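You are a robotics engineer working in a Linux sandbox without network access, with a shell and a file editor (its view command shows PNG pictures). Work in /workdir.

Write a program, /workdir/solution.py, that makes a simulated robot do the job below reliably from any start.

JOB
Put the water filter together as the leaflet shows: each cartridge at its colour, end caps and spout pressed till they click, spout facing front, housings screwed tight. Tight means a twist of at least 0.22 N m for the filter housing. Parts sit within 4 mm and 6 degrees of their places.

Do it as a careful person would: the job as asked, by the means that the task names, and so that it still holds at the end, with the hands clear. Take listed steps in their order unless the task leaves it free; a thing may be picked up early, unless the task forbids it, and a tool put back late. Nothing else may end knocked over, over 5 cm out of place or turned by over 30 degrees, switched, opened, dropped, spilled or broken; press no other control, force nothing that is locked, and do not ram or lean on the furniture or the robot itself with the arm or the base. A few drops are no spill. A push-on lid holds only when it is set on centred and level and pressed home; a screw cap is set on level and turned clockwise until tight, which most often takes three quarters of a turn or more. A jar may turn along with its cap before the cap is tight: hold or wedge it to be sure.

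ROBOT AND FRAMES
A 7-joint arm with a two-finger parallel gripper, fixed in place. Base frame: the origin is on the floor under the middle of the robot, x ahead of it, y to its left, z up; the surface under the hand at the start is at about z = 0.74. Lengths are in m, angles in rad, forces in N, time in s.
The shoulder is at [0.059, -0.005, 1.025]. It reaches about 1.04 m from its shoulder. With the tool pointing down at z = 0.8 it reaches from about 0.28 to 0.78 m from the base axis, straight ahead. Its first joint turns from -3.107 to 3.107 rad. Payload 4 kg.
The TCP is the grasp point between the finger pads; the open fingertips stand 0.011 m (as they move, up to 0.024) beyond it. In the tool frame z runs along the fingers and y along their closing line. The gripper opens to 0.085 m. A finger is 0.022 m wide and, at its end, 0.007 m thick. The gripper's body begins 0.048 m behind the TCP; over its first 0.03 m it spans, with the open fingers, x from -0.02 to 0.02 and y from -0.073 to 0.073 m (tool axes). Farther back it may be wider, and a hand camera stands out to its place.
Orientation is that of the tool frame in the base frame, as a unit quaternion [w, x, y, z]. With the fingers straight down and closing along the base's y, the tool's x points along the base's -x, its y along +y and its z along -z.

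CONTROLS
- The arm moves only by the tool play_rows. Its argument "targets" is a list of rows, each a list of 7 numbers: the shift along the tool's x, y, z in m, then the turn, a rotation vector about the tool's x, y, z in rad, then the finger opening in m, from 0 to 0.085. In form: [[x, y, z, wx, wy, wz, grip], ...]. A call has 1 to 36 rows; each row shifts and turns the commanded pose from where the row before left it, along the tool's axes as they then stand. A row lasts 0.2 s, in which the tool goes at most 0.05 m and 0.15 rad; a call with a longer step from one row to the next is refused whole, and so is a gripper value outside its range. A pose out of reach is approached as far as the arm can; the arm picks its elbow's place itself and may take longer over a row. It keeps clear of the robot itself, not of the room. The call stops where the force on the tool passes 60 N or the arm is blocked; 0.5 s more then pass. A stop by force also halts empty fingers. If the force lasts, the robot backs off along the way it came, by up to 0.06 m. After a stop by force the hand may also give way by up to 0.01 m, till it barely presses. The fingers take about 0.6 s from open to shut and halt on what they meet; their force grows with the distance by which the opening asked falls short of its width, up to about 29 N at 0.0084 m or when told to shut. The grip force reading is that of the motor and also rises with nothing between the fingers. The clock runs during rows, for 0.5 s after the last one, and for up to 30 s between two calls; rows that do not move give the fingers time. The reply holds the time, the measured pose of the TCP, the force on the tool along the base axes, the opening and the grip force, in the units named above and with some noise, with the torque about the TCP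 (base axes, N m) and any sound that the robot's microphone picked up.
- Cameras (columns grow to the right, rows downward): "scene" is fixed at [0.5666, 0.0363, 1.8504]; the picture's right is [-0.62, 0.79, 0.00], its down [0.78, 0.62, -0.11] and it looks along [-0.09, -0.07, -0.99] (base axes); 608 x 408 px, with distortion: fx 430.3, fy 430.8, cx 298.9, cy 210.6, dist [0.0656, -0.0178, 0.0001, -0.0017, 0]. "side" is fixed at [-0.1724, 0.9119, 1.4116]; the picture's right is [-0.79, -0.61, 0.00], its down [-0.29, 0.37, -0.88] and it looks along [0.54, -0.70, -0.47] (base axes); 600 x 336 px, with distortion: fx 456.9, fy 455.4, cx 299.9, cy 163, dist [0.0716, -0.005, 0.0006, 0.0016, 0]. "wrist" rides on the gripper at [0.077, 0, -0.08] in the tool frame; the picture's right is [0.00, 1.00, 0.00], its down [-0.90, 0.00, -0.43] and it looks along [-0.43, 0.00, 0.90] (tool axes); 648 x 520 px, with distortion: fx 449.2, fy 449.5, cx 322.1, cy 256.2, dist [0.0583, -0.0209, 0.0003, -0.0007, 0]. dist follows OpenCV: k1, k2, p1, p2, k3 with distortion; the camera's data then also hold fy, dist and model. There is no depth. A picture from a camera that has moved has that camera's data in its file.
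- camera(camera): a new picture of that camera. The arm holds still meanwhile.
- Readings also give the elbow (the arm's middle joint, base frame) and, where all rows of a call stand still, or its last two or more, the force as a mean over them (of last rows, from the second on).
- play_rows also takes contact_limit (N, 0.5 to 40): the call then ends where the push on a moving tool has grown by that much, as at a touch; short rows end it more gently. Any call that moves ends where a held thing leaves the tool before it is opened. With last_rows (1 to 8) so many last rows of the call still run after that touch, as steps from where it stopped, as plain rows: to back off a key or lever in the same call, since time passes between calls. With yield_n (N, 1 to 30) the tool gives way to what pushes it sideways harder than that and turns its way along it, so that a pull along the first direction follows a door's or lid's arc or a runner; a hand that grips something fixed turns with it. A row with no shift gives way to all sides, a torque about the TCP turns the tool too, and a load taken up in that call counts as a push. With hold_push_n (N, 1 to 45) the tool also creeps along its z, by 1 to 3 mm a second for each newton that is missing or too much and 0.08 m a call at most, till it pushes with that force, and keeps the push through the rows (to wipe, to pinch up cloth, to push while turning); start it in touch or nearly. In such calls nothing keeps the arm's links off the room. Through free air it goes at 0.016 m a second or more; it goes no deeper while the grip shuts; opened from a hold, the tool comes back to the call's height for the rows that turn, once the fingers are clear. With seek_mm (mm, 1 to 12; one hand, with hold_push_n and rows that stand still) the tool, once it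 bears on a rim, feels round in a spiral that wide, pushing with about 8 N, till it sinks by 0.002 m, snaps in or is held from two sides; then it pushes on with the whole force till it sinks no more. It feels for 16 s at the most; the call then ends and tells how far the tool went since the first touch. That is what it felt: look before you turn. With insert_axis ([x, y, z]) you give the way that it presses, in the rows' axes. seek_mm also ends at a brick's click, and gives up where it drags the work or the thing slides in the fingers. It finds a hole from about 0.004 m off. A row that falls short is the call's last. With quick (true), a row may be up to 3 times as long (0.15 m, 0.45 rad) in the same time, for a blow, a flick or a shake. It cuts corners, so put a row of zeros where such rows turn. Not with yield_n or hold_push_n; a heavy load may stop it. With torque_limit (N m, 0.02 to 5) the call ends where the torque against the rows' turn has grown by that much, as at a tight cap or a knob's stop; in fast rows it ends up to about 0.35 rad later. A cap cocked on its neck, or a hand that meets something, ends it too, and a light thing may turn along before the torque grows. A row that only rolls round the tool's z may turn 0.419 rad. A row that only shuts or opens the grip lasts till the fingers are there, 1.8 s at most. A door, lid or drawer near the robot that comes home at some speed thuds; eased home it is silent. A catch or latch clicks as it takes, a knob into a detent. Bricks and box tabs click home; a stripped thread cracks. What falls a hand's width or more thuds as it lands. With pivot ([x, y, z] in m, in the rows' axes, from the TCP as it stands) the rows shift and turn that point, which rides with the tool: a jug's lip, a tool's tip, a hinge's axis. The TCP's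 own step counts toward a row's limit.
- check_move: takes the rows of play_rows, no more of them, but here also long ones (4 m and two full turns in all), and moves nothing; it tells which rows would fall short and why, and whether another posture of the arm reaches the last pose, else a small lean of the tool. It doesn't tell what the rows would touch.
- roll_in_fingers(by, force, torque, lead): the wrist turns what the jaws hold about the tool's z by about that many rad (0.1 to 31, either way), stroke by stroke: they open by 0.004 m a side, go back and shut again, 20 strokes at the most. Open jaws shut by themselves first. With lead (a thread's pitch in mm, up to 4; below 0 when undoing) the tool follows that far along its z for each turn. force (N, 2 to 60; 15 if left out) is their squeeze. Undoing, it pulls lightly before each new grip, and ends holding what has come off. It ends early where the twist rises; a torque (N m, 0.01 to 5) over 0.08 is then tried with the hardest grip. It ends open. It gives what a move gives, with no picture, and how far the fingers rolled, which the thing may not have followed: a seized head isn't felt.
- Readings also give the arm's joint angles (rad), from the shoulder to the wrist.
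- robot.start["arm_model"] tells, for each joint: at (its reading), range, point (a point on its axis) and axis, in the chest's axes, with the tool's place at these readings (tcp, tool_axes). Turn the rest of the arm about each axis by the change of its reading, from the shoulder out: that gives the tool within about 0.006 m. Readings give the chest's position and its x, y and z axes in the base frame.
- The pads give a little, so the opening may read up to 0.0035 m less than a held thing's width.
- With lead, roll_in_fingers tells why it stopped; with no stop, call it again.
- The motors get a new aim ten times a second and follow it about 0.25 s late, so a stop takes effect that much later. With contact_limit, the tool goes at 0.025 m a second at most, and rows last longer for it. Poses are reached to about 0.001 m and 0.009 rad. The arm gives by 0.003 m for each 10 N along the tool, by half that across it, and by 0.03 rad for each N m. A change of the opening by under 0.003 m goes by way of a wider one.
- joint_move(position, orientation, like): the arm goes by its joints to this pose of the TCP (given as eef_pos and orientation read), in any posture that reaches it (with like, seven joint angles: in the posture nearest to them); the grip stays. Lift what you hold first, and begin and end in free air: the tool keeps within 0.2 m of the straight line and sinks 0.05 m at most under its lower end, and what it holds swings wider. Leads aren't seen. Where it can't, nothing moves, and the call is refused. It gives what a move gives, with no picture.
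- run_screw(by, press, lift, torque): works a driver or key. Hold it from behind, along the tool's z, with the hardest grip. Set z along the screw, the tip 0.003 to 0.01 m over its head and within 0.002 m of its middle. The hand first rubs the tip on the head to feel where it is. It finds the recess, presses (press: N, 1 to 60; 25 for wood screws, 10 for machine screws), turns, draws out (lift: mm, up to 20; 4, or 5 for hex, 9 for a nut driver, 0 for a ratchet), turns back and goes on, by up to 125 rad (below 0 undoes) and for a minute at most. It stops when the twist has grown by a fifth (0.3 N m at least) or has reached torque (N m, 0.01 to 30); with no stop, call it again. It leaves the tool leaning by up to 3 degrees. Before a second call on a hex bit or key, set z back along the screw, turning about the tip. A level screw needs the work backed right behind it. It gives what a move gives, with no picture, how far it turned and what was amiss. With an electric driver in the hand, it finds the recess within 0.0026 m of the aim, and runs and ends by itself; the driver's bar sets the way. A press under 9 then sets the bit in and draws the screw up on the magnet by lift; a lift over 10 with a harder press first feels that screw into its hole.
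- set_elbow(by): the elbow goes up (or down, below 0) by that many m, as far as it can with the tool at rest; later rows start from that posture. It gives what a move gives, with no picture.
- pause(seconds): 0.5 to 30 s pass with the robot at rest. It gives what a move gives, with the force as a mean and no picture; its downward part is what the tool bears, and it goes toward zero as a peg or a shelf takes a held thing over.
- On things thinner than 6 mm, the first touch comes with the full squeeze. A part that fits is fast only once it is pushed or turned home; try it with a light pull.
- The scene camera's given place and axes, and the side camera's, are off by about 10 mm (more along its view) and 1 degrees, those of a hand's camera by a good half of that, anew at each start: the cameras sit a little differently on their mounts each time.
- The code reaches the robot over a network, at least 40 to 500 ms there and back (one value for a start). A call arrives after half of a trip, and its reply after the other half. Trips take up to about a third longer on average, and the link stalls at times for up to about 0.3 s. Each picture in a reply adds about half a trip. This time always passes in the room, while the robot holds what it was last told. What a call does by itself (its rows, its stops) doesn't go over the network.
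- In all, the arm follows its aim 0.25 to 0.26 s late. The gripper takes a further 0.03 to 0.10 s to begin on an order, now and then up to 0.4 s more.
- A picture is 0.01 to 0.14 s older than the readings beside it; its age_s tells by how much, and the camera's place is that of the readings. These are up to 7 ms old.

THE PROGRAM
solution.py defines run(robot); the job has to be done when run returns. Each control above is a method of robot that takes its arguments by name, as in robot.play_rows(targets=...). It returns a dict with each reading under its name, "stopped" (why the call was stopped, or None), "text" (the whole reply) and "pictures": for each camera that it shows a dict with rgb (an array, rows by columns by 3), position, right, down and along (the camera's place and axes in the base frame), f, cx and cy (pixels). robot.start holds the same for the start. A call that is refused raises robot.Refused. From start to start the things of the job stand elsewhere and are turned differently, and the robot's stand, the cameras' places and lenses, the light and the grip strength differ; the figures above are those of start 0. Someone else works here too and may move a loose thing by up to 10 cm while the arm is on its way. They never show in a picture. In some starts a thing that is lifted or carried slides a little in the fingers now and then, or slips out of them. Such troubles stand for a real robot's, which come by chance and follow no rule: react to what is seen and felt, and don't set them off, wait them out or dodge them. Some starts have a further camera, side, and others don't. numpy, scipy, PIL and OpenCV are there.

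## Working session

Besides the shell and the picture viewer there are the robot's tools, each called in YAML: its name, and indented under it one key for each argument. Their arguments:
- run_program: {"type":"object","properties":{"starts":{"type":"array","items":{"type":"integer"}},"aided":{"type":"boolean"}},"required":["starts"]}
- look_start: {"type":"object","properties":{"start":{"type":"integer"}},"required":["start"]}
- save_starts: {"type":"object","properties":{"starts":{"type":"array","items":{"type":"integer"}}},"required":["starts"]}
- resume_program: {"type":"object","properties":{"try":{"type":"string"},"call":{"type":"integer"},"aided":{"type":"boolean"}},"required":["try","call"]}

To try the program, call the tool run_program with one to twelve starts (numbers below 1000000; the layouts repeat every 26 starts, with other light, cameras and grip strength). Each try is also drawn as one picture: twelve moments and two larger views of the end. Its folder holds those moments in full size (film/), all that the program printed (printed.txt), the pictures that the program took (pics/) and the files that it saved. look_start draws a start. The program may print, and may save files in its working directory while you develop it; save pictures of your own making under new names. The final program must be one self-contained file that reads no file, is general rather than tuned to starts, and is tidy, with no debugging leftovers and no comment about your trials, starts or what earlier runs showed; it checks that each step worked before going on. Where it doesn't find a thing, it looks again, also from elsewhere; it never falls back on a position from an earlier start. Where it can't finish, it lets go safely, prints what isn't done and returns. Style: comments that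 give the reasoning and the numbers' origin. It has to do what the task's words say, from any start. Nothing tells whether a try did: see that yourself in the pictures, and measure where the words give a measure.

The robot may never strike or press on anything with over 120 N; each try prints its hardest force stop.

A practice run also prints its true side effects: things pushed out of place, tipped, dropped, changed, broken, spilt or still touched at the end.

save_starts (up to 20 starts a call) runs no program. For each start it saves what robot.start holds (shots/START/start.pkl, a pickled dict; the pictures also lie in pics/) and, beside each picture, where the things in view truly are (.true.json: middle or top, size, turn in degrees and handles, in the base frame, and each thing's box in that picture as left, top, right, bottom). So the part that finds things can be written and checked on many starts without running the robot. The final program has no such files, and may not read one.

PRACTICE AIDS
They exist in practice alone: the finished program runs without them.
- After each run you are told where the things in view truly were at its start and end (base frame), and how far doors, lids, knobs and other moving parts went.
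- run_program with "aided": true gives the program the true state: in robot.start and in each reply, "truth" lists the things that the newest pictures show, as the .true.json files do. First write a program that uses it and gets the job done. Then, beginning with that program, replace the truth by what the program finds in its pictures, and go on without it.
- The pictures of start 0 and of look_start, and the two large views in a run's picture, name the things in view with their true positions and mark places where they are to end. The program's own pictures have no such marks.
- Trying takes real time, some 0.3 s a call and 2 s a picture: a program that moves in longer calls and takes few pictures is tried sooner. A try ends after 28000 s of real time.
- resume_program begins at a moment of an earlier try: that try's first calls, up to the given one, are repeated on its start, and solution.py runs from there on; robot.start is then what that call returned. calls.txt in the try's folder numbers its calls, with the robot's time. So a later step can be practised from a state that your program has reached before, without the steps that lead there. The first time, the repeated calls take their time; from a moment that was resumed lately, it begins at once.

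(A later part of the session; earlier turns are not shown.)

```bash
cd /workdir && cat src/d_room.py src/e_arm.py
```

```text
# ---------------------------------------------------------------- reach and clearance

@dataclass
class Solid:
    """A box or an upright cylinder, in its own frame, that the hand has to keep clear of."""
    frame: np.ndarray
    half: np.ndarray
    round: bool = False
    floor: bool = False         # parts stand on it, so fingertips do come near it

    def distance(self, points):
        q = abs(carry(inverse(self.frame), points))
        out = q - self.half
        if self.round:
            out = np.stack([np.hypot(q[..., 0], q[..., 1]) - self.half[0], out[..., 2]], -1)
        return np.linalg.norm(np.maximum(out, 0), axis=-1) + np.minimum(out.max(-1), 0)

    def corners(self):
        x, y, z = self.half
        return carry(self.frame, rings([(x, -z), (x, z)], 16) if self.round else lattice([-x, x], [-y, y], [-z, z]))


def box(frame, xs, ys, zs, floor=False):
    spans = np.array([xs, ys, zs], float)
    return Solid(frame @ pose(spans.mean(1)), np.ptp(spans, axis=1) / 2, floor=floor)


def post(frame, radius, z0, z1, floor=False):
    return Solid(frame @ pose([0, 0, (z0 + z1) / 2]), np.array([radius, radius, (z1 - z0) / 2]), True, floor)


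def part_solids(kind, frame):
    if kind is SPOUT:
        return [post(frame, COLLAR_RADIUS, 0, BOW_LEVEL),
                box(frame, (-0.006, 2 * BOW_RADIUS + 0.006), (-0.008, 0.008), (BOW_LEVEL - 0.02, kind.height))]
    return [post(frame, kind.radius, 0, kind.height)]


def clearances(tools, points, solids, floor_gain=1):
    """For each tool pose, the least distance from the tool's points to the solids, up to 0.05 m."""
    tools = np.asarray(tools)
    spots = points @ tools[:, :3, :3].transpose(0, 2, 1) + tools[:, None, :3, 3]
    low, high = spots.min((0, 1)), spots.max((0, 1))
    near = [s for s in solids if np.linalg.norm(np.clip(s.frame[:3, 3], low, high) - s.frame[:3, 3]) < np.linalg.norm(s.half) + 0.05]
    return np.min([s.distance(spots).min(1) * (floor_gain if s.floor else 1) for s in near] + [np.full(len(tools), 0.05)], 0)


# The arm's upper arm, forearm, and wrist to TCP, from the joint points of its model.
SHOULDER, UPPER_ARM, FOREARM, WRIST = np.array([0.06, 0.0, 1.025]), 0.4208, 0.3144, 0.3096
NEAREST, FARTHEST = 0.29, 0.722         # shoulder to wrist: short of folded (0.244) and of straight (0.735)
ELBOW_UP = [0.0, 0.4, 0.0, 1.3, 0.0, 1.4, 0.0]      # the posture used throughout: last joint in mid range


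def bearing(place):
    return heading(place - SHOULDER)


def hand_axes(yaw, tilt):
    """Fingers down, the camera's side towards yaw, and the fingers leant that way by tilt."""
    return rot_z(yaw) @ rot([0, -tilt, 0]) @ np.diag([1.0, -1, -1])


def posture(tool):
    """With the elbow up: how far the wrist is from the shoulder, how much it bends, and how far the hand rolls."""
    x, y, z = tool[:3, :3].T
    to_wrist = tool[:3, 3] - WRIST * z - SHOULDER
    span, along = np.linalg.norm(to_wrist), unit(to_wrist)
    elbow_along = (UPPER_ARM ** 2 - FOREARM ** 2 + span ** 2) / (2 * span)
    elbow_up = np.sqrt(max(UPPER_ARM ** 2 - elbow_along ** 2, 0))
    forearm = unit(along * (span - elbow_along) - unit(UP - along * along[2]) * elbow_up)
    return span, np.arccos(np.clip(forearm @ z, -1, 1)), abs(np.arctan2(forearm @ y, forearm @ x))


def strain(tool):
    """How near a pose takes the arm to its limits: 0 is easy, over 1 is too far.

    The bend ends at 2.04, and at 0 the wrist flips. The roll ends at 3.05, and the elbow's own swing adds to it.
    """
    span, bend, roll = posture(tool)
    return max(0.0, (span - 0.68) / (FARTHEST + 0.001 - 0.68), (0.36 - span) / (0.36 - NEAREST + 0.001),
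               (bend - 1.7) / 0.25, (0.6 - bend) / 0.35, (roll - 1.2) / 1.1)


def within_reach(tool):
    """The pose, drawn in towards the shoulder or pushed away from it as far as the arm needs."""
    to_wrist = tool[:3, 3] - WRIST * tool[:3, 2] - SHOULDER
    span = np.linalg.norm(to_wrist)
    level = unit(to_wrist * [1, 1, 0]) * np.sqrt(max(np.clip(span, NEAREST, FARTHEST) ** 2 - to_wrist[2] ** 2, 0))
    tool = pose(level - to_wrist * [1, 1, 0]) @ tool
    # The nearer the hand, the less the wrist bends.
    for _ in range(40):
        span, bend, roll = posture(tool)
        if bend <= 1.98 and (bend >= 0.2 and roll <= 2.6 or span > 0.6):
            break
        tool = pose((-0.004 if bend > 1.98 else 0.004) * unit(level)) @ tool
    return tool


def straight(a, b, shares):
    turn = rotvec(a[:3, :3].T @ b[:3, :3])
    return [pose(a[:3, 3] + s * (b - a)[:3, 3], a[:3, :3] @ rot(s * turn)) for s in shares]


def swing(a, b, shares):
    """Poses from a to b on an arc round the shoulder, with the hand turning through its middle position."""
    def split(tool):
        around = bearing(tool[:3, 3])
        local = pose(axes=rot_z(-around)) @ pose(-SHOULDER) @ tool
        yaw = heading(np.cross(UP, local[:3, 1]))
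        return np.array([around, yaw]), pose(local[:3, 3], rot_z(-yaw) @ local[:3, :3])

    (angles_a, local_a), (angles_b, local_b) = split(a), split(b)
    poses = []
    for s, local in zip(shares, straight(local_a, local_b, shares)):
        around, yaw = angles_a + s * (angles_b - angles_a)
        poses.append(pose(SHOULDER, rot_z(around)) @ pose(local[:3, 3], rot_z(yaw) @ local[:3, :3]))
    return poses


def eased(a, b, step, turn_step=0.1):
    """Shares of the way from a to b, one a row, that start and end slowly."""
    shift, turn = separation(a, b)
    count = 1 + int(np.ceil(1.5 * max(shift / step, turn / turn_step)))
    s = np.arange(1, count + 1) / count
    return s * s * (3 - 2 * s)


def route(start, goal, points, solids, widened, room):
    """The two corners of the lowest way up, across and down that keeps the tool's points clear.

    The way across keeps 15 mm from the widened solids, with this much more room below. The ways up and down may come as near as
    4 mm, or as near as their ends are anyway.
    """
    least = np.minimum(clearances([start, goal], points, solids) - 0.002, 0.004)
    shares = np.linspace(0, 1, 25)
    for level in np.arange(min(start[2, 3], goal[2, 3]), 1.3, 0.015):
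        a, b = (within_reach(raised(end, max(0, level - end[2, 3]))) for end in (start, goal))
        if (clearances([raised(within_reach(p), -room) for p in swing(a, b, shares)], points, widened).min() > 0.015
                and clearances(straight(start, a, shares[::3]), points, solids).min() > least[0]
                and clearances(straight(goal, b, shares[::3]), points, solids).min() > least[1]):
            return a, b
    raise Trouble("there is no clear way for the hand")


def camera_pose(point, distance, yaw, tilt, aside=0.0):
    """The tool pose from which the hand camera looks at a point, straight or from aside; yaw counts from the point's bearing."""
    axes = hand_axes(bearing(point) + yaw, tilt)
    return pose(point - axes @ (CAMERA[:3, 3] + distance * CAMERA[:3, 2] + aside * CAMERA[:3, 0]), axes)


def overview_pose(around, out):
    """Looking straight down on the table at this bearing and this far out from the shoulder."""
    return camera_pose(np.r_[SHOULDER[:2], TABLE] + rot_z(around) @ [out, 0, 0], 0.59, 0, 25 * DEG)


# ---------------------------------------------------------------- grips

class Grip(NamedTuple):
    tool: np.ndarray            # the tool's pose in the part's frame
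    width: float
    opening: float              # on the way there


def grip_spot(kind):
    """The spout is taken by its bow, about over its centre of mass: there it has the least cause to swing."""
    return np.array([middle(kind)[0], 0, kind.grip_level])


def tip_corners(opening):
    return lattice([-PAD_HALF, PAD_HALF], [-opening / 2, opening / 2], [fingertip(opening)])


def tip_level(tool, opening):
    """The height of the fingertips' lowest corner."""
    return carry(tool, tip_corners(opening))[:, 2].min()


def top_grip(kind, yaw, tilt, floor):
    """A grip on an upright part, with the fingertips above this height on it."""
    axes, tip = hand_axes(yaw, tilt), fingertip(kind.grip_width)
    tool = pose(grip_spot(kind) - axes[:, 2] * (tip - kind.grip_inset), axes)
    return Grip(raised(tool, max(0, floor - tip_level(tool, kind.grip_width))), kind.grip_width, min(kind.grip_width + 0.02, OPEN))


def side_grip(part, level, width, axes, floor, solids):
    """The grip at this height on a fallen part that covers most of it with the pads, and the share covered.

    The fingers keep clear of the solids, and of the floor that the part is to be set on: (down, depth) in its frame.
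    """
    tip, spot, opening = fingertip(width), np.array([0, 0, level]), width + 0.014
    shifts = lattice(np.arange(-8, 9, 2) * 0.001, [0], np.arange(17, -4, -2) * 0.001 - tip)
    touch = lattice([0], [0], np.linspace(-1, 1, 7) * min(0.008, 0.4 * part.kind.height)) @ axes - shifts[:, None]
    cover = (ramp(PAD_HALF - abs(touch[..., 0]), 0, 0.004) * ramp(tip - touch[..., 2], 0, 0.004)).mean(1)
    cover *= ((spot + (shifts[:, None] + tip_corners(width)) @ axes.T) @ floor[0]).max(1) < floor[1]
    order = [k for k in np.argsort(abs(shifts[:, 0]) - cover) if cover[k] > 0.3]
    fingers = np.vstack([hand_skin(opening), hand_skin(width)])
    for some in np.split(np.array(order, int), [1]):
        tools = [pose(spot + axes @ shifts[k], axes) for k in some]
        gaps = clearances([part.pose @ tool for tool in tools], fingers[fingers[:, 2] > tip - 0.03], solids) if tools else []
        for k, tool, gap in zip(some, tools, gaps):
            if gap > 0.0015:
                return Grip(tool, width, opening), cover[k]
    return None, 0


def lowest(kind, down):
    """How far a part reaches in this direction of its own frame."""
    return (skin(kind) @ down).max()


def between_pads(kind, held):
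    """A part's pose in the tool frame, once the closing fingers have centred it and turned it flat to the pads."""
    axis = held[:3, 2]
    if abs(axis[1]) > 0.7:
        return held
    axes = turn_onto(axis, unit(axis * [1, 0, 1])) @ held[:3, :3]
    if kind is SPOUT and abs(axes[1, 1]) > 0.8:
        axes = turn_onto(axes[:, 1], unit(axes[:, 1] * [0, 1, 0])) @ axes
    return pose(held[:3, 3] * [1, 0, 1], axes)


def backed_off(kind, frame, tool, width):
    """The tool drawn back along its fingers till they are 10 mm over the part, or well beside a tall one."""
    top = carry(frame, skin(kind))[:, 2].max()
    way = max(top + 0.01 - tip_level(tool, width), 0) / -tool[2, 2]
    return tool @ pose([0, 0, -way if way < 0.13 else -0.07])


def awkwardness(kind, frame, grip, lift, solids, slack=0.0):
    """A cost for holding a part at this frame, lifting it, and coming or going with open fingers.

    A plan is made without slack, so that it is still allowed with it when things turn out a little different.
    """
    tool = raised(frame @ grip.tool, 0.005 * slack)
    if tool[2, 2] > -0.4:
        return np.inf
    above, back = raised(tool, lift), backed_off(kind, frame, tool, grip.width)
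    effort = max(strain(tool), strain(above), strain(back))
    if effort > 1 + 0.1 * slack:
        return np.inf
    points = np.vstack([hand_skin(grip.opening), hand_skin(grip.width)])      # closing fingers grow longer
    gap = clearances([above, *straight(tool, back, [0, 0.33, 0.67, 1])], points, solids, floor_gain=8).min()
    if gap < 0.002 * (1 - slack):
        return np.inf
    return effort ** 2 + 3 * ramp(gap, 0.02, 0) ** 2 + 0.05 * abs(wrap(heading(tool[:, 0]) - bearing(tool[:3, 3])))


# ---------------------------------------------------------------- the arm

class Arm:
    """Moves in absolute poses, and pictures of the hand camera.

    Rows count from the commanded pose, and the joints stick some 0.5 mm to either side of it. Correcting
    from the readings would only hunt to and fro, so the commanded pose is kept track of instead.
    """

    def __init__(self, robot):
        self.robot, self.reply = robot, robot.start
        self.aim = self.reading         # the commanded pose, in the readings' terms
        self.bias = np.eye(4)           # from a pose as read to the pose that the camera tells
        self.opening = OPEN             # as last ordered
        self.mount = np.zeros(6)        # shift and turn of the camera from its nominal seat
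        self.wood = None
        self.clicks = 0                 # how many replies have told of a snap so far

    @property
    def reading(self):
        w, x, y, z = self.reply["orientation"]
        return pose(self.reply["eef_pos"], Rotation.from_quat([x, y, z, w]).as_matrix())

    @property
    def tool(self):
        return self.reading @ self.bias

    @property
    def ordered(self):
        return self.aim @ self.bias

    @property
    def width(self):
        return self.reply["width"]

    @property
    def joints(self):
        return self.reply["joint angles"]

    @property
    def twisted(self):
        """The wrist has flipped or the elbow hangs far out, so that reach is no longer as posture() works it out."""
        return self.joints[5] < 0 or abs(self.joints[2]) > 1.5

    def call(self, control, **arguments):
        """Use one of the robot's controls; gives why it stopped, if it did."""
        try:
            self.reply = getattr(self.robot, control)(**arguments)
        except self.robot.Refused as refusal:
            raise Trouble(f"{control} was refused: {refusal}") from None
        self.clicks += bool(re.search("heard:.*(snap|click)", self.reply["text"]))
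        return self.reply["stopped"]

    def follow(self, poses, **options):
        """Play a row for each pose, or more where one would be too long; gives why that stopped, if it did."""
        way = [self.aim]
        for goal in (p @ inverse(self.bias) for p in poses):
            shift, turn = separation(way[-1], goal)
            count = int(max(shift / 0.048, turn / 0.145)) + 1
            way += straight(way[-1], goal, np.arange(1, count + 1) / count)
        for first in range(0, len(way) - 1, 36):
            chain = way[first:first + 37]
            steps = [inverse(a) @ b for a, b in zip(chain, chain[1:])]
            rows = [[*map(float, step[:3, 3]), *map(float, rotvec(step[:3, :3])), float(self.opening)] for step in steps]
            stopped = self.call("play_rows", targets=rows, **options)
            self.aim = chain[-1]
            if "out of reach" in self.reply["text"]:
                self.aim = self.reading
                raise Trouble("a pose was out of the arm's reach")
            if stopped:
                # After a stop the commanded pose lies on the rows' line, as far along as the tool got.
                line = [p for a, b in zip(chain, chain[1:]) for p in straight(a, b, np.linspace(0, 1, 16))]
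                self.aim = min(line, key=lambda p: np.dot(separation(p, self.reading), [1, 0.05]))
                return stopped
        return None

    def move(self, goal, step=0.035, path=straight):
        """Go through free air, by at most this step a row."""
        start = self.ordered
        if np.dot(separation(start, goal), [1, 0.1]) < 0.001:
            return
        stopped = self.follow([within_reach(p) for p in path(start, goal, eased(start, goal, step))])
        if stopped:
            raise Trouble(f"a move was stopped: {stopped}")
        # In free air the readings scatter round the commanded pose; a large gap means that a control has moved it.
        gap = np.dot(separation(self.aim, self.reading), [1, 0.15])
        self.aim, = straight(self.aim, self.reading, [1 if gap > 0.005 else 0.2])

    def feel(self, goal, limit, step=0.003):
        """Go straight till the push has grown by the limit; tells whether it did.

        The arm stops 0.25 s late and gives 1.65 N a mm, so each mm of the step adds 2 N to the touch.
        """
        start = self.ordered
        count = int(separation(start, goal)[0] / step) + 1
        return bool(self.follow(straight(start, goal, np.arange(1, count + 1) / count), contact_limit=limit))

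    def hold_still(self):
        self.follow([self.ordered])

    def set_fingers(self, opening):
        self.opening = min(opening, OPEN)
        self.hold_still()

    def wind_wrist(self, angle):
        """Roll about the fingers' own axis till the last joint reads about this angle, and set the elbow up again."""
        start, roll = self.ordered, self.joints[6] - angle
        self.follow([start @ pose(axes=rot_z(roll * share)) for share in (0.25, 0.5, 0.75, 1)])
        self.raise_elbow()

    def raise_elbow(self):
        """The elbow drifts aside as the wrist rolls, which takes the wrist's joints towards their ends."""
        if abs(self.joints[2]) > 0.6:
            self.call("set_elbow", by=0.2)
            self.aim = self.reading

    def take_posture(self, goal):
        x, y, z, w = Rotation.from_matrix(goal[:3, :3]).as_quat().tolist()
        like = [bearing(goal[:3, 3]), *ELBOW_UP[1:]]
        stopped = self.call("joint_move", position=goal[:3, 3].tolist(), orientation=[w, x, y, z], like=like)
        self.aim = self.reading if stopped else goal

    def untwist(self):
        """A change of posture swings the hand about, so it is made well over all things on the table."""
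        with suppress(Trouble):
            self.move(raised(self.ordered, max(0.02, 1.12 - self.tool[2, 3])))
        self.take_posture(overview_pose(np.clip(bearing(self.tool[:3, 3]), -0.6, 0.6), 0.6))

    def look(self):
        self.hold_still()       # a picture is older than its pose, so the arm has to be quite at rest
        picture = self.robot.camera(camera="wrist")["pictures"]["wrist"]
        view = View(picture, self.width, self.mount, self.wood)
        self.bias = inverse(self.reading) @ view.tool
        return view
```

```bash
cd /workdir && cat src/f_bench.py
```

```text
# ---------------------------------------------------------------- what stands where

GOOD_FIT = 0.45         # a part in its place has over half of its visible outline on edges
TRUE_WORTH = 1.15       # search score and fit add up to 1.3 or more for a true part, and to under 1 for shadows and the like
CHROME_BONUS = 0.2      # streaks in the chrome draw its edges off, so that its scores are this much lower
NEEDED = {GASKET: 3, CAP: 3, HOUSING: 3, SPOUT: 1, **{kind: 1 for kind in CARTRIDGES.values()}}


@dataclass(eq=False)
class Part:
    kind: Kind
    pose: np.ndarray
    state: str = "loose"        # or "held", or "fitted"

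    @property
    def upright(self):
        # A cap is too short to show its lean well.
        return lean(self.pose) < (20 if self.kind is CAP else 10) * DEG

    @property
    def centre(self):
        return carry(self.pose, middle(self.kind))


class Bench:
    """The places of the base, the parts and the other things, as last seen."""

    def __init__(self):
        self.base = self.leaflet = self.block = self.rest = None
        self.parts = []
        self.bare = []          # spots that showed nothing but table
        self.lost = {}          # for each kind, where one was last before it went missing

    @property
    def table(self):
        return TABLE if self.base is None else self.base[2, 3] - PLATE_THICK

    def loose(self, kind=None):
        return [p for p in self.parts if p.state == "loose" and kind in (None, p.kind)]

    def missing(self, kind):
        return NEEDED[kind] - sum(p.kind is kind for p in self.parts)

    def forget(self, part):
        self.parts.remove(part)
        self.lost[part.kind] = part.centre

    def middle(self):
        return carry(self.base, [sum(PLATE_X) / 2, 0, 0])

    def socket(self, colour):
        return self.base @ pose([SOCKET_X[colour], 0, 0])

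    def port(self):
        """Where the spout belongs: its bow points to the labelled front."""
        return self.base @ pose([PORT_X, 0, PORT_HEIGHT], rot_z(-np.pi / 2))

    def spout_seat(self, yaw=0.0):
        """The spout in the port, turned from the front. At the end of the arm's reach it leans inwards, within the peg's play."""
        port = self.port() @ pose(axes=rot_z(yaw))
        out = (port[:3, 3] - SHOULDER) * [1, 1, 0]
        tip = 3 * DEG * ramp(np.linalg.norm(out), 0.65, 0.69) * unit(np.cross(out, UP))
        return turned(port, -UP * PEG_LENGTH / 2, port[:3, :3].T @ tip)

    def off_front(self, frame):
        return wrap(heading(frame[:, 0]) - heading(self.port()[:, 0]))

    def seat(self, kind, colour):
        """Where a round part belongs: a housing ends up on its gasket."""
        return raised(self.socket(colour), {CAP: CARTRIDGE_BODY, HOUSING: GASKET.height}.get(kind, 0))

    def in_seat(self, part, colour):
        """A cap that has not clicked, or a housing that is not screwed on, stands up to 12 mm high."""
        seat, spare = self.seat(part.kind, colour), 0.012 if part.kind in (CAP, HOUSING) else 0.003
        belongs = part.kind in (GASKET, CARTRIDGES[colour], CAP, HOUSING)
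        return belongs and part.upright and apart(part.pose, seat) < 0.004 and -0.003 < part.pose[2, 3] - seat[2, 3] < spare

    def fitted(self, kind, colour):
        return next((p for p in self.parts if p.kind is kind and p.state == "fitted" and apart(p.pose, self.socket(colour)) < 0.01), None)

    def in_port(self, part):
        return part.kind is SPOUT and part.upright and apart(part.pose, self.port()) < 0.01

    def resting(self, frame):
        """How the spout comes to stand, unlatched, in the hole under this frame."""
        in_port = apart(frame, self.port()) < 0.01
        hole = raised(self.port(), 0.0015) if in_port else raised(self.block, BLOCK_HEIGHT)
        return pose(hole[:3, 3], rot_z(heading(frame[:, 0])) @ rot([0, LEAN_IN_PORT if in_port else LEAN_IN_BLOCK, 0]))

    def sheet(self):
        return box(self.leaflet @ pose(axes=rot([0, np.arctan2(SHEET_BACK, SHEET_HEIGHT), 0])), (-0.005, 0.02),
                   (-SHEET_HALF - 0.005, SHEET_HALF + 0.005), (0, np.hypot(SHEET_BACK, SHEET_HEIGHT) + 0.005))

    def top(self):
        return box(pose([0, 0, self.table]), (-2, 2), (-2, 2), (-1, 0), floor=True)

    def plate(self):
        return box(self.base, PLATE_X, PLATE_Y, (-PLATE_THICK, 0), floor=True)

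    def board(self):
        x, y = REST_HALF
        return box(self.rest, (-x, x), (-y, y), (0, REST_BOARD), floor=True)

    def solids(self, without=(), spare=0.0):
        """Everything to keep clear of; loose parts are widened by spare."""
        solids = [self.top()]
        if self.base is not None:
            solids += [self.plate(), post(self.port(), PORT_RADIUS, -PORT_HEIGHT, 0, floor=True)]
            solids += [post(self.socket(colour), NECK_RADIUS, 0, NECK_HEIGHT, floor=True) for colour in SOCKET_X]
        if self.leaflet is not None:
            solids += [self.sheet(), box(self.leaflet, (SHEET_BACK, SHEET_FOOT), (-SHEET_HALF, SHEET_HALF), (0, SHEET_HEIGHT))]
        if self.block is not None:
            solids.append(box(self.block, BLOCK_X, BLOCK_Y, (0, BLOCK_HEIGHT), floor=True))
        if self.rest is not None:
            solids.append(self.board())
            solids += [box(self.rest @ pose([i * REST_PITCH, 0, 0]), (-RAILS_HALF, RAILS_HALF), (-REST_HALF[1], REST_HALF[1]),
                           (0, REST_HEIGHT), floor=True) for i in (-1, 0, 1)]
        for part in self.parts:
            if part not in without and part.state != "held":
                for solid in part_solids(part.kind, part.pose):
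                    solid.half[:2] += spare if part.state == "loose" else 0
                    solids.append(solid)
        return solids

    def bodies(self, parts):
        return [solid.corners() for part in parts for solid in part_solids(part.kind, part.pose)]

    def blockers(self, views, place, colour, without=()):
        """The bodies that would spoil an outline at this place: those before it, and those of its colour."""
        def spoils(part):
            before = any(np.linalg.norm(part.centre - v.place) < np.linalg.norm(place - v.place) for v in views)
            return before or part.kind.colour == colour or part.state == "held"

        return self.bodies([part for part in self.parts if part not in without and spoils(part)])

    # The base

    def fit_base(self, views, start, spread, reach, mount=None):
        empty = all(p.state == "loose" for p in self.parts)
        return fit_outlines(views, base_pieces(empty), start, [spread, spread, spread if mount is not None else 0, 0, 0, 5 * spread],
                            reach, blockers=self.bodies(self.parts), mount=mount)

    def move_base(self, base):
        """The base stands loose on the table; what is on it goes along."""
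        for part in self.parts:
            if part.state == "fitted" or self.in_port(part):
                part.pose = base @ inverse(self.base) @ part.pose
        self.base = base

    def check_base(self, views):
        """Tells whether the base is still in its place. One picture errs by 0.5 mm, so only more counts as a shift."""
        fit = self.fit_base(views, self.base, 0.002, 0.004)
        if fit.quality > 0.75 and np.dot(separation(fit.pose, self.base), [1, 0.1]) > 0.0012:
            self.move_base(fit.pose)
        return fit.quality > 0.6 or fit.seen < 0.1

    def find_base(self, views):
        """Its outline fits either way round, so both are tried: the labels and sockets decide."""
        (score, rough), = search(views, base_probes(), self.table + PLATE_THICK, np.arange(0, 360, 3) * DEG)
        view = min(views, key=lambda v: np.linalg.norm(v.project(rough[:3, 3]) - v.centre))
        fits = [self.fit_base([view], start, 0.01, 0.008) for start in (rough, rough @ pose([sum(PLATE_X), 0, 0], rot_z(np.pi)))]
        best = max(fits, key=lambda fit: fit.quality)
        return best.pose if score > 0.5 and best.quality > GOOD_FIT else None

    # The other things. In the search a true pattern scores about twice as much as the best look-alike.

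    def covers(self):
        """What hides the table, or could be taken for a part on it."""
        return [solid.corners() for solid in [self.plate()] + ([] if self.leaflet is None else [self.sheet()])]

    def find_leaflet(self, views):
        (score, place), = search(views, leaflet_probes(), self.table, np.arange(-60, 61, 3) * DEG, blockers=[self.plate().corners()])
        if score > 0.6:
            self.leaflet = place

    def find_rest(self, views):
        (score, place), = search(views, rest_probes(), self.table, np.arange(0, 180, 2) * DEG, blockers=self.covers())
        if score > 0.4:
            self.rest = place

    def fit_block(self, views, start, spread):
        blockers = self.blockers(views, start[:3, 3], "pale", without=self.loose(SPOUT))
        return fit_outlines(views, BLOCK_PIECES, start, [spread, spread, 0, 0, 0, 15 * spread], spread, blockers=blockers)

    def find_block(self, views, with_spout=True):
        """The spout is first found by the block that it stands in, whose edges show far better than chrome."""
        probes = block_probes() + [(colour, weight, points + UP * BLOCK_HEIGHT) for colour, weight, points in spout_probes()]
        found = search(views, probes, self.table, np.arange(0, 360, 4) * DEG, blockers=self.covers(), count=3, gap=0.1)
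        fits = [(score, self.fit_block(views, rough, 0.008)) for score, rough in found]
        score, fit = max(fits, key=lambda entry: entry[0] + 2 * entry[1].quality)
        if score > 0.8 and fit.quality > GOOD_FIT:
            self.block = fit.pose
            self.parts += [Part(SPOUT, self.resting(self.block))] * with_spout

    def holes(self):
        return [self.port()] + ([] if self.block is None else [raised(self.block, BLOCK_HEIGHT)])

    def find_in_hole(self, views, hole):
        """Add the spout if close pictures show it standing in this hole: it then scores 0.6 or more, else under 0.3."""
        score, frame = max(((bow_score(views, frame), frame) for yaw in np.arange(0, 360, 3) * DEG
                            for frame in [self.resting(hole @ pose(axes=rot_z(yaw)))]), key=lambda entry: entry[0])
        if score > 0.42:
            self.parts.append(Part(SPOUT, frame))

    def fit_in_place(self, views, part, spread, rise=0.0):
        """Fit a part that may have shifted but keeps its attitude."""
        blockers = self.blockers(views, part.centre, part.kind.colour, [part])
        return fit_outlines(views, part_pieces(part.kind, not part.upright), part.pose, [spread, spread, rise, 0, 0, 0], spread, blockers=blockers)

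    def has_room(self, part):
        """No two parts are in the same place."""
        return all(np.linalg.norm(part.centre - p.centre) > 0.025 for p in self.parts if p.kind is part.kind and p.state != "held")

    def find_standing(self, views, kind):
        """Add the missing parts of a kind that stand on the table, or lie on the gaskets' rest."""
        found = []
        for level in (0, REST_HEIGHT) if kind is GASKET and self.rest is not None else (0,):
            for score, rough in search(views, part_probes(kind), self.table + level, blockers=self.covers(), count=self.missing(kind) + 3):
                on_rest = self.rest is not None and self.board().distance(np.r_[rough[:2, 3], self.table]) < 0.005
                if on_rest == bool(level):
                    fit = self.fit_in_place(views, Part(kind, rough), 0.006)
                    found.append((score + fit.quality, fit.pose))
        for worth, place in sorted(found, key=lambda entry: -entry[0]):
            if worth > TRUE_WORTH and self.missing(kind) and all(apart(place, p.pose) > 0.8 * (kind.radius + p.kind.radius) for p in self.parts):
                self.parts.append(Part(kind, place))

    def find_bare(self, views):
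        """Spots in easy reach with 0.1 m of plain table all round."""
        around = rings([(0.02, 0), (0.06, 0), (0.1, 0)], 12)
        spots = [np.r_[SHOULDER[:2], self.table] + rot_z(a) @ [out, 0, 0]
                 for a in np.arange(-55, 56, 5) * DEG for out in np.arange(0.44, 0.69, 0.04)]
        masks = [view.clear() for view in views]

        def wood_share(spot):
            pixels = [view.project(spot + around)[None] for view in views]
            return np.max([sample(v.colour("wood"), p) * sample(m, p) for v, m, p in zip(views, masks, pixels)], 0).mean()

        self.bare = [spot for spot in spots if wood_share(spot) > 0.85] or self.bare

    def free_spots(self, part, count):
        """The roomiest bare spots, best those that are near the part and at mid reach."""
        solids = self.solids([part])[1:]
        ranked = sorted(self.bare, key=lambda spot: 0.1 * np.linalg.norm((spot - part.centre)[:2])
                        + 0.3 * abs(np.linalg.norm((spot - SHOULDER)[:2]) - 0.56) - min(0.15, *(s.distance(spot) for s in solids)))
        spots = []
        for spot in ranked:
            if len(spots) < count and min(s.distance(spot) for s in solids) > 0.07 and all(np.linalg.norm(spot - other) > 0.1 for other in spots):
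                spots.append(spot)
        return spots

    def take_stock(self, views):
        """Find everything as it is laid out at first; tells whether every part is accounted for."""
        self.parts = []
        self.find_leaflet(views)
        self.find_rest(views)
        self.find_bare(views)
        for kind in NEEDED:
            self.find_block(views) if kind is SPOUT else self.find_standing(views, kind)
        return not any(self.missing(kind) for kind in NEEDED)

    def refit(self, part, views):
        """Fit a loose part near where it was last seen; gives the fit, and corrects the part's place if that is good."""
        if self.in_port(part):
            return self.fit_base(views, self.base, 0.002, 0.004)
        if part.kind is SPOUT and part.upright:
            fit = self.fit_block(views, self.block, 0.005)
            if fit.quality > GOOD_FIT:
                part.pose, self.block = fit.pose @ inverse(self.block) @ part.pose, fit.pose
            return fit
        fit = self.fit_in_place(views, part, 0.005)
        fit.quality += CHROME_BONUS * (part.kind is SPOUT)
        # A leaning part was fitted in three close pictures, which one picture can't better by less than 2 mm.
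        if fit.quality > GOOD_FIT and (part.upright or apart(fit.pose, part.pose) > 0.002):
            part.pose = fit.pose
        return fit

    # Parts that have fallen or been moved

    def sightings(self, views, kind, nearby):
        """The likeliest places of a missing part, standing or lying, on the table or on the base."""
        attitudes = [(90, 90), (90, 270)] if kind is SPOUT else [(0,), (55 if kind is GASKET else 90,)]
        area = square(self.lost[kind], 0.3) if nearby and kind in self.lost else WHOLE_TABLE
        blockers = self.covers()[1:] + self.bodies(p for p in self.parts if p.kind.colour == kind.colour or kind.colour in ("white", "black", "chrome"))
        blockers += self.plate_edges() * (kind is SPOUT)
        places = []
        for score, frame in search_tumbled(views, kind, self.table + np.array([0, PLATE_THICK / 2, PLATE_THICK]), attitudes, area, blockers, 3):
            part = Part(kind, frame)
            if score > 0.25 and self.has_room(part) and all(np.linalg.norm(part.centre - place) > 0.06 for place in places):
                places.append(part.centre)
        # Chrome on white and white on white hardly show from afar, so the spot where a part was lost gets a look in any case.
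        return places[:3] + ([np.r_[self.lost[kind][:2], self.table + 0.02]] if nearby and kind in self.lost else [])

    def plate_edges(self):
        """They look like thin streaks of chrome."""
        corners = np.array([(PLATE_X[i], PLATE_Y[j]) for i, j in ((0, 0), (1, 0), (1, 1), (0, 1))])
        return [carry(self.base, [[*a, z], [*b, z], [*b, z]]) for a, b in zip(corners, np.roll(corners, 1, 0)) for z in (-0.001, 0.001 - PLATE_THICK)]

    def identify(self, views, kind, place):
        """Add the part that close pictures show near this place, whichever way it lies; tells whether there is one."""
        if kind is SPOUT:
            attitudes = [(pitch, side + roll) for pitch in (70, 90, 110) for side in (90, 270) for roll in (-40, -20, 0, 20, 40)]
        else:
            attitudes = [(pitch,) for pitch in (0, 25, 50, 70, 90)]
        levels = np.arange(0, 0.05, 0.008).tolist() + [PLATE_THICK + CARTRIDGE_BODY] * (kind is CAP)
        area, blockers = square(place, 0.11 if kind is SPOUT else 0.07), self.blockers(views, place, kind.colour)
        floors, starts, found = [self.top(), self.plate()], [], []
        for score, frame in search_tumbled(views, kind, self.table + np.array(levels), attitudes, area, blockers + self.plate_edges() * (kind is SPOUT)):
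            if len(starts) < 5 and all(np.dot(separation(frame, other), [1, 0.02]) > 0.008 for _, other in starts):
                starts.append((score, frame))
        for score, frame in starts:
            # The search can't tell one end of a round part from the other; the outlines can.
            for start in [frame] if kind in (GASKET, SPOUT) else [frame, turned(frame, middle(kind), [np.pi, 0, 0])]:
                fit = fit_outlines(views, part_pieces(kind, True), start, [0.006] * 3 + [0.2, 0.2, 0.2 * (kind is SPOUT)], 0.006,
                                   start[:3, :3], blockers, pivot=middle(kind))
                worth = score + fit.quality + 2 * CHROME_BONUS * (kind is SPOUT)
                # Most things come to rest standing or lying flat.
                rank = fit.quality + 0.3 * score + 0.05 * (abs(np.sin(2 * lean(fit.pose))) < 0.2)
                sunk = -min(solid.distance(carry(fit.pose, skin(kind))).min() for solid in floors)
                if worth > TRUE_WORTH and sunk < 0.005 and self.has_room(Part(kind, fit.pose)):
                    found.append((rank + (0.3 * band_score(views, fit.pose) if kind is HOUSING else 0), fit.pose))
        if not found:
            return False
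        part = Part(kind, max(found, key=lambda entry: entry[0])[1])
        if kind is GASKET and lean(part.pose) > np.pi / 2:
            part.pose = turned(part.pose, middle(kind), [np.pi, 0, 0])
        if part.upright:
            part.pose = pose(part.centre - middle(kind))
            part.pose = self.fit_in_place(views, part, 0.002, 0.002).pose
            part.pose = raised(part.pose, max(0, self.table - part.pose[2, 3]))
        if any(self.in_seat(part, colour) for colour in SOCKET_X):
            part.state = "fitted"
        self.parts.append(part)
        return True
```

```bash
cd /workdir && cat src/g_find.py src/i_steps.py
```

```text
# ---------------------------------------------------------------- getting about, and finding everything

MOVED_BY_OTHERS = 0.1
SLIDE = 0.025           # room under a carried part, should it slide down in the fingers


class Finder:
    """Takes the hand round the table and keeps the bench up to date."""

    def __init__(self, robot):
        self.arm, self.bench = Arm(robot), Bench()
        self.part = None                # what the fingers hold,
        self.grip = None                # and how
        self.surveyed = False           # the camera is calibrated, and the table has been looked over
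        self.fresh = True               # nothing has been handled since all things were last seen

    @property
    def held(self):
        """The held part's pose in the tool frame."""
        return inverse(self.grip.tool)

    def travel(self, goal, spare=0.0, descend=True):
        arm, bench = self.arm, self.bench
        points = hand_skin(arm.opening)
        if self.part:
            points = np.vstack([hand_skin(self.grip.width), carry(self.held, skin(self.part.kind))])
        for last_try in (False, True):
            a, b = route(arm.ordered, goal, points, bench.solids(), bench.solids(spare=spare), SLIDE if self.part else 0)
            arm.move(a)
            arm.move(b, path=swing)
            arm.raise_elbow()
            if last_try or not arm.twisted:
                break
            arm.untwist()
        if descend:
            arm.move(goal)

    def look(self):
        view = self.arm.look()
        if self.part:
            self.part.pose = view.tool @ self.held
        return view

    def look_at(self, point, distance, yaw, tilt, aside=0.0):
        """A picture from as near this viewpoint as the arm can get with room to spare."""
        solids = self.bench.solids(spare=0.03)
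        options = [(abs(y - yaw) + 2 * abs(t - tilt) + 6 * (d - distance), camera_pose(point, d, y, t, aside))
                   for d in distance + np.arange(0, 0.3, 0.04) for y in yaw + np.arange(-60, 61, 15) * DEG
                   for t in tilt + np.arange(-40, 51, 10) * DEG]
        for _, tool in sorted(options, key=lambda option: option[0]):
            if strain(tool) < 0.8 and posture(tool)[1] > 0.45 and clearances([tool], hand_skin(OPEN), solids)[0] > 0.03:
                self.travel(tool, MOVED_BY_OTHERS)
                return self.look()
        raise Trouble("there is no place to look from")

    def overview(self, bearings, out=0.6):
        """Pictures straight down from 0.59 m over the table: each spans 0.85 by 0.68 m."""
        views = []
        for around in bearings:
            self.travel(within_reach(overview_pose(around * DEG, out)))
            views.append(self.look())
        return views

    def wider_overview(self):
        """From other places, and out to the table's edges."""
        return self.overview([60, 20, -20, -60], 0.42) + self.overview([-45, -15, 15, 45], 0.72)

    def set_out(self):
        arm, bench = self.arm, self.bench
        arm.untwist()
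        views = self.overview([0])
        arm.wood = views[0].wood
        views += self.overview([-35, 35])
        bench.base = bench.find_base(views)
        if bench.base is None:
            views += self.wider_overview()
            bench.base = bench.find_base(views)
        if bench.base is None:
            raise Trouble("the base was not found")
        # Only these two stand high enough to be in the way of the calibration.
        bench.find_leaflet(views)
        bench.find_block(views)
        self.calibrate(views)
        if not bench.take_stock(views):
            bench.take_stock(views + self.wider_overview())
        self.surveyed = True

    def calibrate(self, overviews):
        """The camera sits some 7 mm and 0.6 degrees off its nominal seat; views of the base from all round tell how."""
        arm, bench = self.arm, self.bench
        views = [self.look_at(bench.middle(), distance, yaw * DEG, tilt * DEG)
                 for distance, yaw, tilt in ((0.3, 75, 20), (0.3, 0, 45), (0.24, 0, 5), (0.3, -75, 20))]
        fit = bench.fit_base(views + overviews[:1], bench.base, 0.01, 0.015, mount=arm.mount)
        if fit.quality < 0.75:
            raise Trouble("the camera could not be calibrated on the base")
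        arm.mount, bench.base = fit.mount, fit.pose
        for view in overviews:
            view.set_mount(arm.mount)

    def look_round(self):
        """Something is not as it was: go up, see what is still in its place, and hunt for the rest."""
        arm, bench = self.arm, self.bench
        arm.opening = arm.opening if self.part else OPEN
        views = self.overview([-35, 0, 35] if bearing(arm.tool[:3, 3]) < 0 else [35, 0, -35])
        if not bench.check_base(views):
            base = bench.find_base(views)
            if base is None:
                raise Trouble("the base was not found again")
            bench.move_base(base)
            bench.check_base([self.look_at(bench.middle(), 0.4, yaw * DEG, 20 * DEG) for yaw in (-60, 60)])
        bench.find_leaflet(views)
        bench.find_rest(views)
        bench.find_bare(views)
        for part in bench.loose():
            fit = bench.refit(part, views)
            if fit.quality < GOOD_FIT and fit.seen > 0:
                bench.forget(part)
        if bench.missing(SPOUT):
            bench.find_block(views, with_spout=False)
            for hole in sorted(bench.holes(), key=lambda hole: np.linalg.norm(hole[:3, 3] - bench.lost.get(SPOUT, 0))):
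                if bench.missing(SPOUT):
                    bench.find_in_hole(self.close_views(carry(hole, UP * 0.1)), hole)
        if not self.hunt(views, True):
            self.hunt(views + self.wider_overview(), False)
        self.fresh = True

    def hunt(self, views, nearby):
        """Look closely at whatever might be a missing part; tells whether all are found."""
        bench = self.bench
        for kind in NEEDED:
            for place in bench.sightings(views, kind, nearby) if bench.missing(kind) else ():
                if bench.missing(kind):
                    with suppress(Trouble):
                        bench.identify(self.close_views(place), kind, place)
        return not any(bench.missing(kind) for kind in NEEDED)

    def close_views(self, place):
        """Three close pictures, some 40 degrees apart, give a part's pose however it lies."""
        return [self.look_at(place, 0.3, 0, tilt * DEG, aside) for tilt, aside in ((5, 0.11), (40, 0), (5, -0.11))]

    def look_before_reaching(self, target):
        """Correct a part's place from a new picture, and make sure that those round it have not moved."""
        bench, view = self.bench, self.look()
        for part in bench.loose():
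            if part is target or not self.fresh and apart(part.pose, target.pose) < 2 * MOVED_BY_OTHERS:
                before = part.pose
                fit = bench.refit(part, [view])
                if fit.seen > 0.15 and fit.quality < GOOD_FIT if part is target else fit.seen > 0.6 and fit.quality < 0.3:
                    bench.forget(part)
                    raise Trouble(f"the {part.kind.name} is not where it was")
                # Seen at the picture's edge, a neighbour is placed less well than it was.
                if part is not target and part.kind is not SPOUT:
                    part.pose = before


# ---------------------------------------------------------------- the leaflet's steps

TIGHT = 0.35            # N m: well over the 0.22 asked for, and under the 0.5 at which the base begins to slide
TRIES = 8


class Job(Handler):
    """Each step can be taken up again after trouble: it first looks up whether its part is already in its seat."""

    def bring(self, kind, seats, lift):
        if self.part is None:
            self.pick(kind, seats, lift)
        return self.line_up(seats, lift)

    def confirm(self, part, seat):
        """Make sure from a picture, and if need be from two more, that a released part sits in its seat."""
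        bench, part.pose = self.bench, seat
        for more in ((), (-50, 50)):
            views = [self.look_at(part.centre, 0.25, yaw * DEG, 10 * DEG) for yaw in more] or [self.look()]
            fit = bench.fit_in_place(views, part, 0.003, rise=0.002)
            if fit.quality > GOOD_FIT and apart(fit.pose, seat) < 0.003 and abs(fit.pose[2, 3] - seat[2, 3]) < 0.003:
                part.pose = raised(fit.pose, seat[2, 3] - fit.pose[2, 3])
                return
        bench.forget(part)
        raise Trouble(f"the {part.kind.name} does not sit in its place")

    def fit_gasket(self, colour):
        bench = self.bench
        if bench.fitted(GASKET, colour):
            return
        # The fingertips reach 5 mm or more under the ring, so it is let go some way over the plate, though well down on the neck.
        frame = self.bring(GASKET, any_way_round(raised(bench.socket(colour), 0.008)), NECK_HEIGHT + 0.008)

        def on_neck(height):
            """A ring that catches on the rim tips in the fingers with next to no force, so a picture has to tell."""
            if height < 0.003:
                self.check_hold(self.look())
            return height < 0.003 and lean(self.part.pose) < 8 * DEG and self.part.pose[2, 3] < frame[2, 3] + 0.004

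        self.lower(frame, NECK_HEIGHT - 0.008, on_neck)
        self.confirm(self.let_go(bench.socket(colour), "fitted"), bench.socket(colour))

    def fit_cartridge(self, colour):
        if self.bench.fitted(CARTRIDGES[colour], colour):
            return
        frame = self.bring(CARTRIDGES[colour], any_way_round(self.bench.socket(colour)), NECK_HEIGHT + 0.012)
        self.lower(frame, NECK_HEIGHT, lambda height: height < 0.008)
        self.confirm(self.let_go(frame, "fitted"), self.bench.socket(colour))

    def press_till_click(self, before):
        """A snap takes about 4 N; a part that stays silent gets 10 N. Tells whether there is a click more than before."""
        for force in (4, 10):
            if self.arm.clicks == before:
                self.arm.feel(raised(self.arm.ordered, -0.012), force)
        return self.arm.clicks > before

    def press_home(self, frame, entry):
        before = self.arm.clicks
        self.lower(frame, entry, lambda height: self.arm.clicks > before or height < entry - 0.0035 and self.press_till_click(before))

    def fit_cap(self, colour):
        bench, entry = self.bench, NIPPLE[-1][1] - CARTRIDGE_BODY
        frame, cap = raised(bench.fitted(CARTRIDGES[colour], colour).pose, CARTRIDGE_BODY), bench.fitted(CAP, colour)
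        if cap:
            # It was found there, so whether it has clicked isn't known: press it with several times the force that takes.
            cap.state = "loose"
            self.take(cap, self.choose_grip(cap, self.upright_options(cap, any_way_round(frame)), 0.01)[0])
            self.arm.feel(raised(self.arm.ordered, -0.02), 15)
        else:
            frame = self.bring(CAP, any_way_round(frame), entry + 0.012)
            self.press_home(frame, entry)
        self.confirm(self.let_go(frame, "fitted"), frame)

    def fit_housing(self, colour):
        bench = self.bench
        if not bench.fitted(HOUSING, colour):
            # It goes down over the capped cartridge and 4 mm over the neck, where the thread begins.
            entry = CARTRIDGE_BODY + CAP.height - THREAD_START
            frame = self.bring(HOUSING, any_way_round(raised(bench.socket(colour), THREAD_START)), entry + 0.01)
            self.lower(frame, entry, lambda height: height < (NECK_HEIGHT - THREAD_START) / 2)
            self.let_go(frame, "fitted")
        self.screw_tight(bench.fitted(HOUSING, colour), colour)

    def screw_tight(self, housing, colour):
        """Take the housing anew, upright and on its axis, and turn it down till the twist has twice stopped the wrist."""
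        arm, bench = self.arm, self.bench
        socket = bench.socket(colour)
        standing = pose(np.r_[socket[:2, 3], housing.pose[2, 3]])
        # The strokes roll the last joint down by up to 2.7 rad, so they begin a little above its middle.
        grip = top_grip(HOUSING, bearing(socket[:3, 3]) + 0.5, 0, 0)
        arm.opening = grip.opening
        self.travel(backed_off(HOUSING, standing, standing @ grip.tool, grip.width))
        if arm.feel(standing @ grip.tool, 4):
            raise Trouble("the fingers met something on the way to the housing")
        # From its first touch the thread takes 3 turns; a stop with next to no turn before it confirms the one before.
        for _ in range(6):
            stopped = arm.call("roll_in_fingers", by=10, force=20, torque=TIGHT, lead=THREAD_PITCH * 1000)
            arm.aim, arm.opening = arm.reading, min(arm.width, OPEN)
            tight = bool(stopped) and "torque asked" in stopped and arm.reply["fingers rolled"] < 0.2
            if tight:
                break
            arm.wind_wrist(0.3)
        housing.pose = bench.seat(HOUSING, colour)
        arm.move(backed_off(HOUSING, standing, arm.ordered, grip.width), 0.015)
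        arm.wind_wrist(np.clip(arm.joints[6], -1, 1))
        if not tight:
            raise Trouble("the housing did not come tight")
        bench.check_base([self.look()])
        self.confirm(housing, bench.seat(HOUSING, colour))

    def fit_spout(self):
        """Once it has clicked the spout won't turn, but before that it can rest in the port.

        Where no grip serves both at the block and facing front, it is set there facing another way, taken anew and turned.
        """
        bench = self.bench
        for _ in range(5):
            spout = next((part for part in bench.parts if part.kind is SPOUT), None)
            if spout is None:
                raise Trouble("no spout was found")
            if spout.state == "fitted":
                if abs(bench.off_front(spout.pose)) > 6 * DEG:
                    raise Trouble(f"the spout has clicked in {bench.off_front(spout.pose) / DEG:.0f} degrees off the front")
                return
            self.turn_in_port(spout) if spout.state == "loose" and bench.in_port(spout) else self.carry_to_port(spout)
        raise Trouble("the spout could not be turned to the front")

    def faces_front(self, frame):
        return abs(self.bench.off_front(frame)) < 2 * DEG

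    def carry_to_port(self, spout):
        """Bring the spout to the port, and press it home if it faces front there."""
        seats = [(0, self.bench.spout_seat())] + self.spout_rests(spout)
        if self.part is None:
            self.pick(SPOUT, seats, SPOUT_LIFT)
        if self.part:
            frame = self.line_up(seats, SPOUT_LIFT)
            if not self.faces_front(frame):
                return self.rest_spout(frame)
            self.press_home(frame, PEG_LENGTH)
            self.let_go(self.arm.tool @ self.held, "fitted")

    def turn_in_port(self, spout):
        """Turn the spout as far as one grip reaches, and press it home if it then faces front."""
        arm = self.arm
        grip, stages = self.choose_grip(spout, self.turning_options(spout), 0)
        self.take(spout, grip)
        if arm.follow([frame @ self.grip.tool for _, frame in stages]):
            raise Trouble("the spout could not be turned in the port")
        self.check_width()
        if not self.faces_front(stages[-1][1]):
            self.let_go(self.bench.resting(stages[-1][1]), "loose")
        elif self.press_till_click(arm.clicks):
            self.let_go(arm.tool @ self.held, "fitted")
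        else:
            raise Trouble("the spout did not click")

    def recover(self):
        """A part that is still held is put down, so that it gets a new grip; then everything is looked over."""
        self.stand_clear()
        if self.part:
            with suppress(Trouble):
                self.put_down()
            self.stand_clear()
        if self.surveyed:
            self.look_round()

    def attempt(self, name, step, *arguments):
        """Carry out a step, and take it up again after any trouble; tells whether it is done."""
        for tried in range(TRIES):
            try:
                if tried:
                    self.recover()
                step(*arguments)
                print(f"done: {name}")
                return True
            except Exception as trouble:        # whatever it is, the arm has to be left in a safe state
                print(f"{name}: {trouble}")
        return False

    def finish(self):
        for action in (self.stand_clear, lambda: self.part and self.put_down(), self.stand_clear):
            try:
                action()
            except Exception as trouble:
                print(f"on leaving: {trouble}")


def run(robot):
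    job = Job(robot)
    steps = [("finding the parts", job.set_out)]
    for name, step in (("gasket", job.fit_gasket), ("cartridge", job.fit_cartridge), ("end cap", job.fit_cap), ("housing", job.fit_housing)):
        steps += [(f"{name} at the {colour} label", step, colour) for colour in SOCKET_X]
    steps.append(("spout", job.fit_spout))
    while steps and job.attempt(*steps[0]):
        steps.pop(0)
    job.finish()
    print("NOT done: " + ", ".join(step[0] for step in steps) if steps else "the filter is assembled")
```

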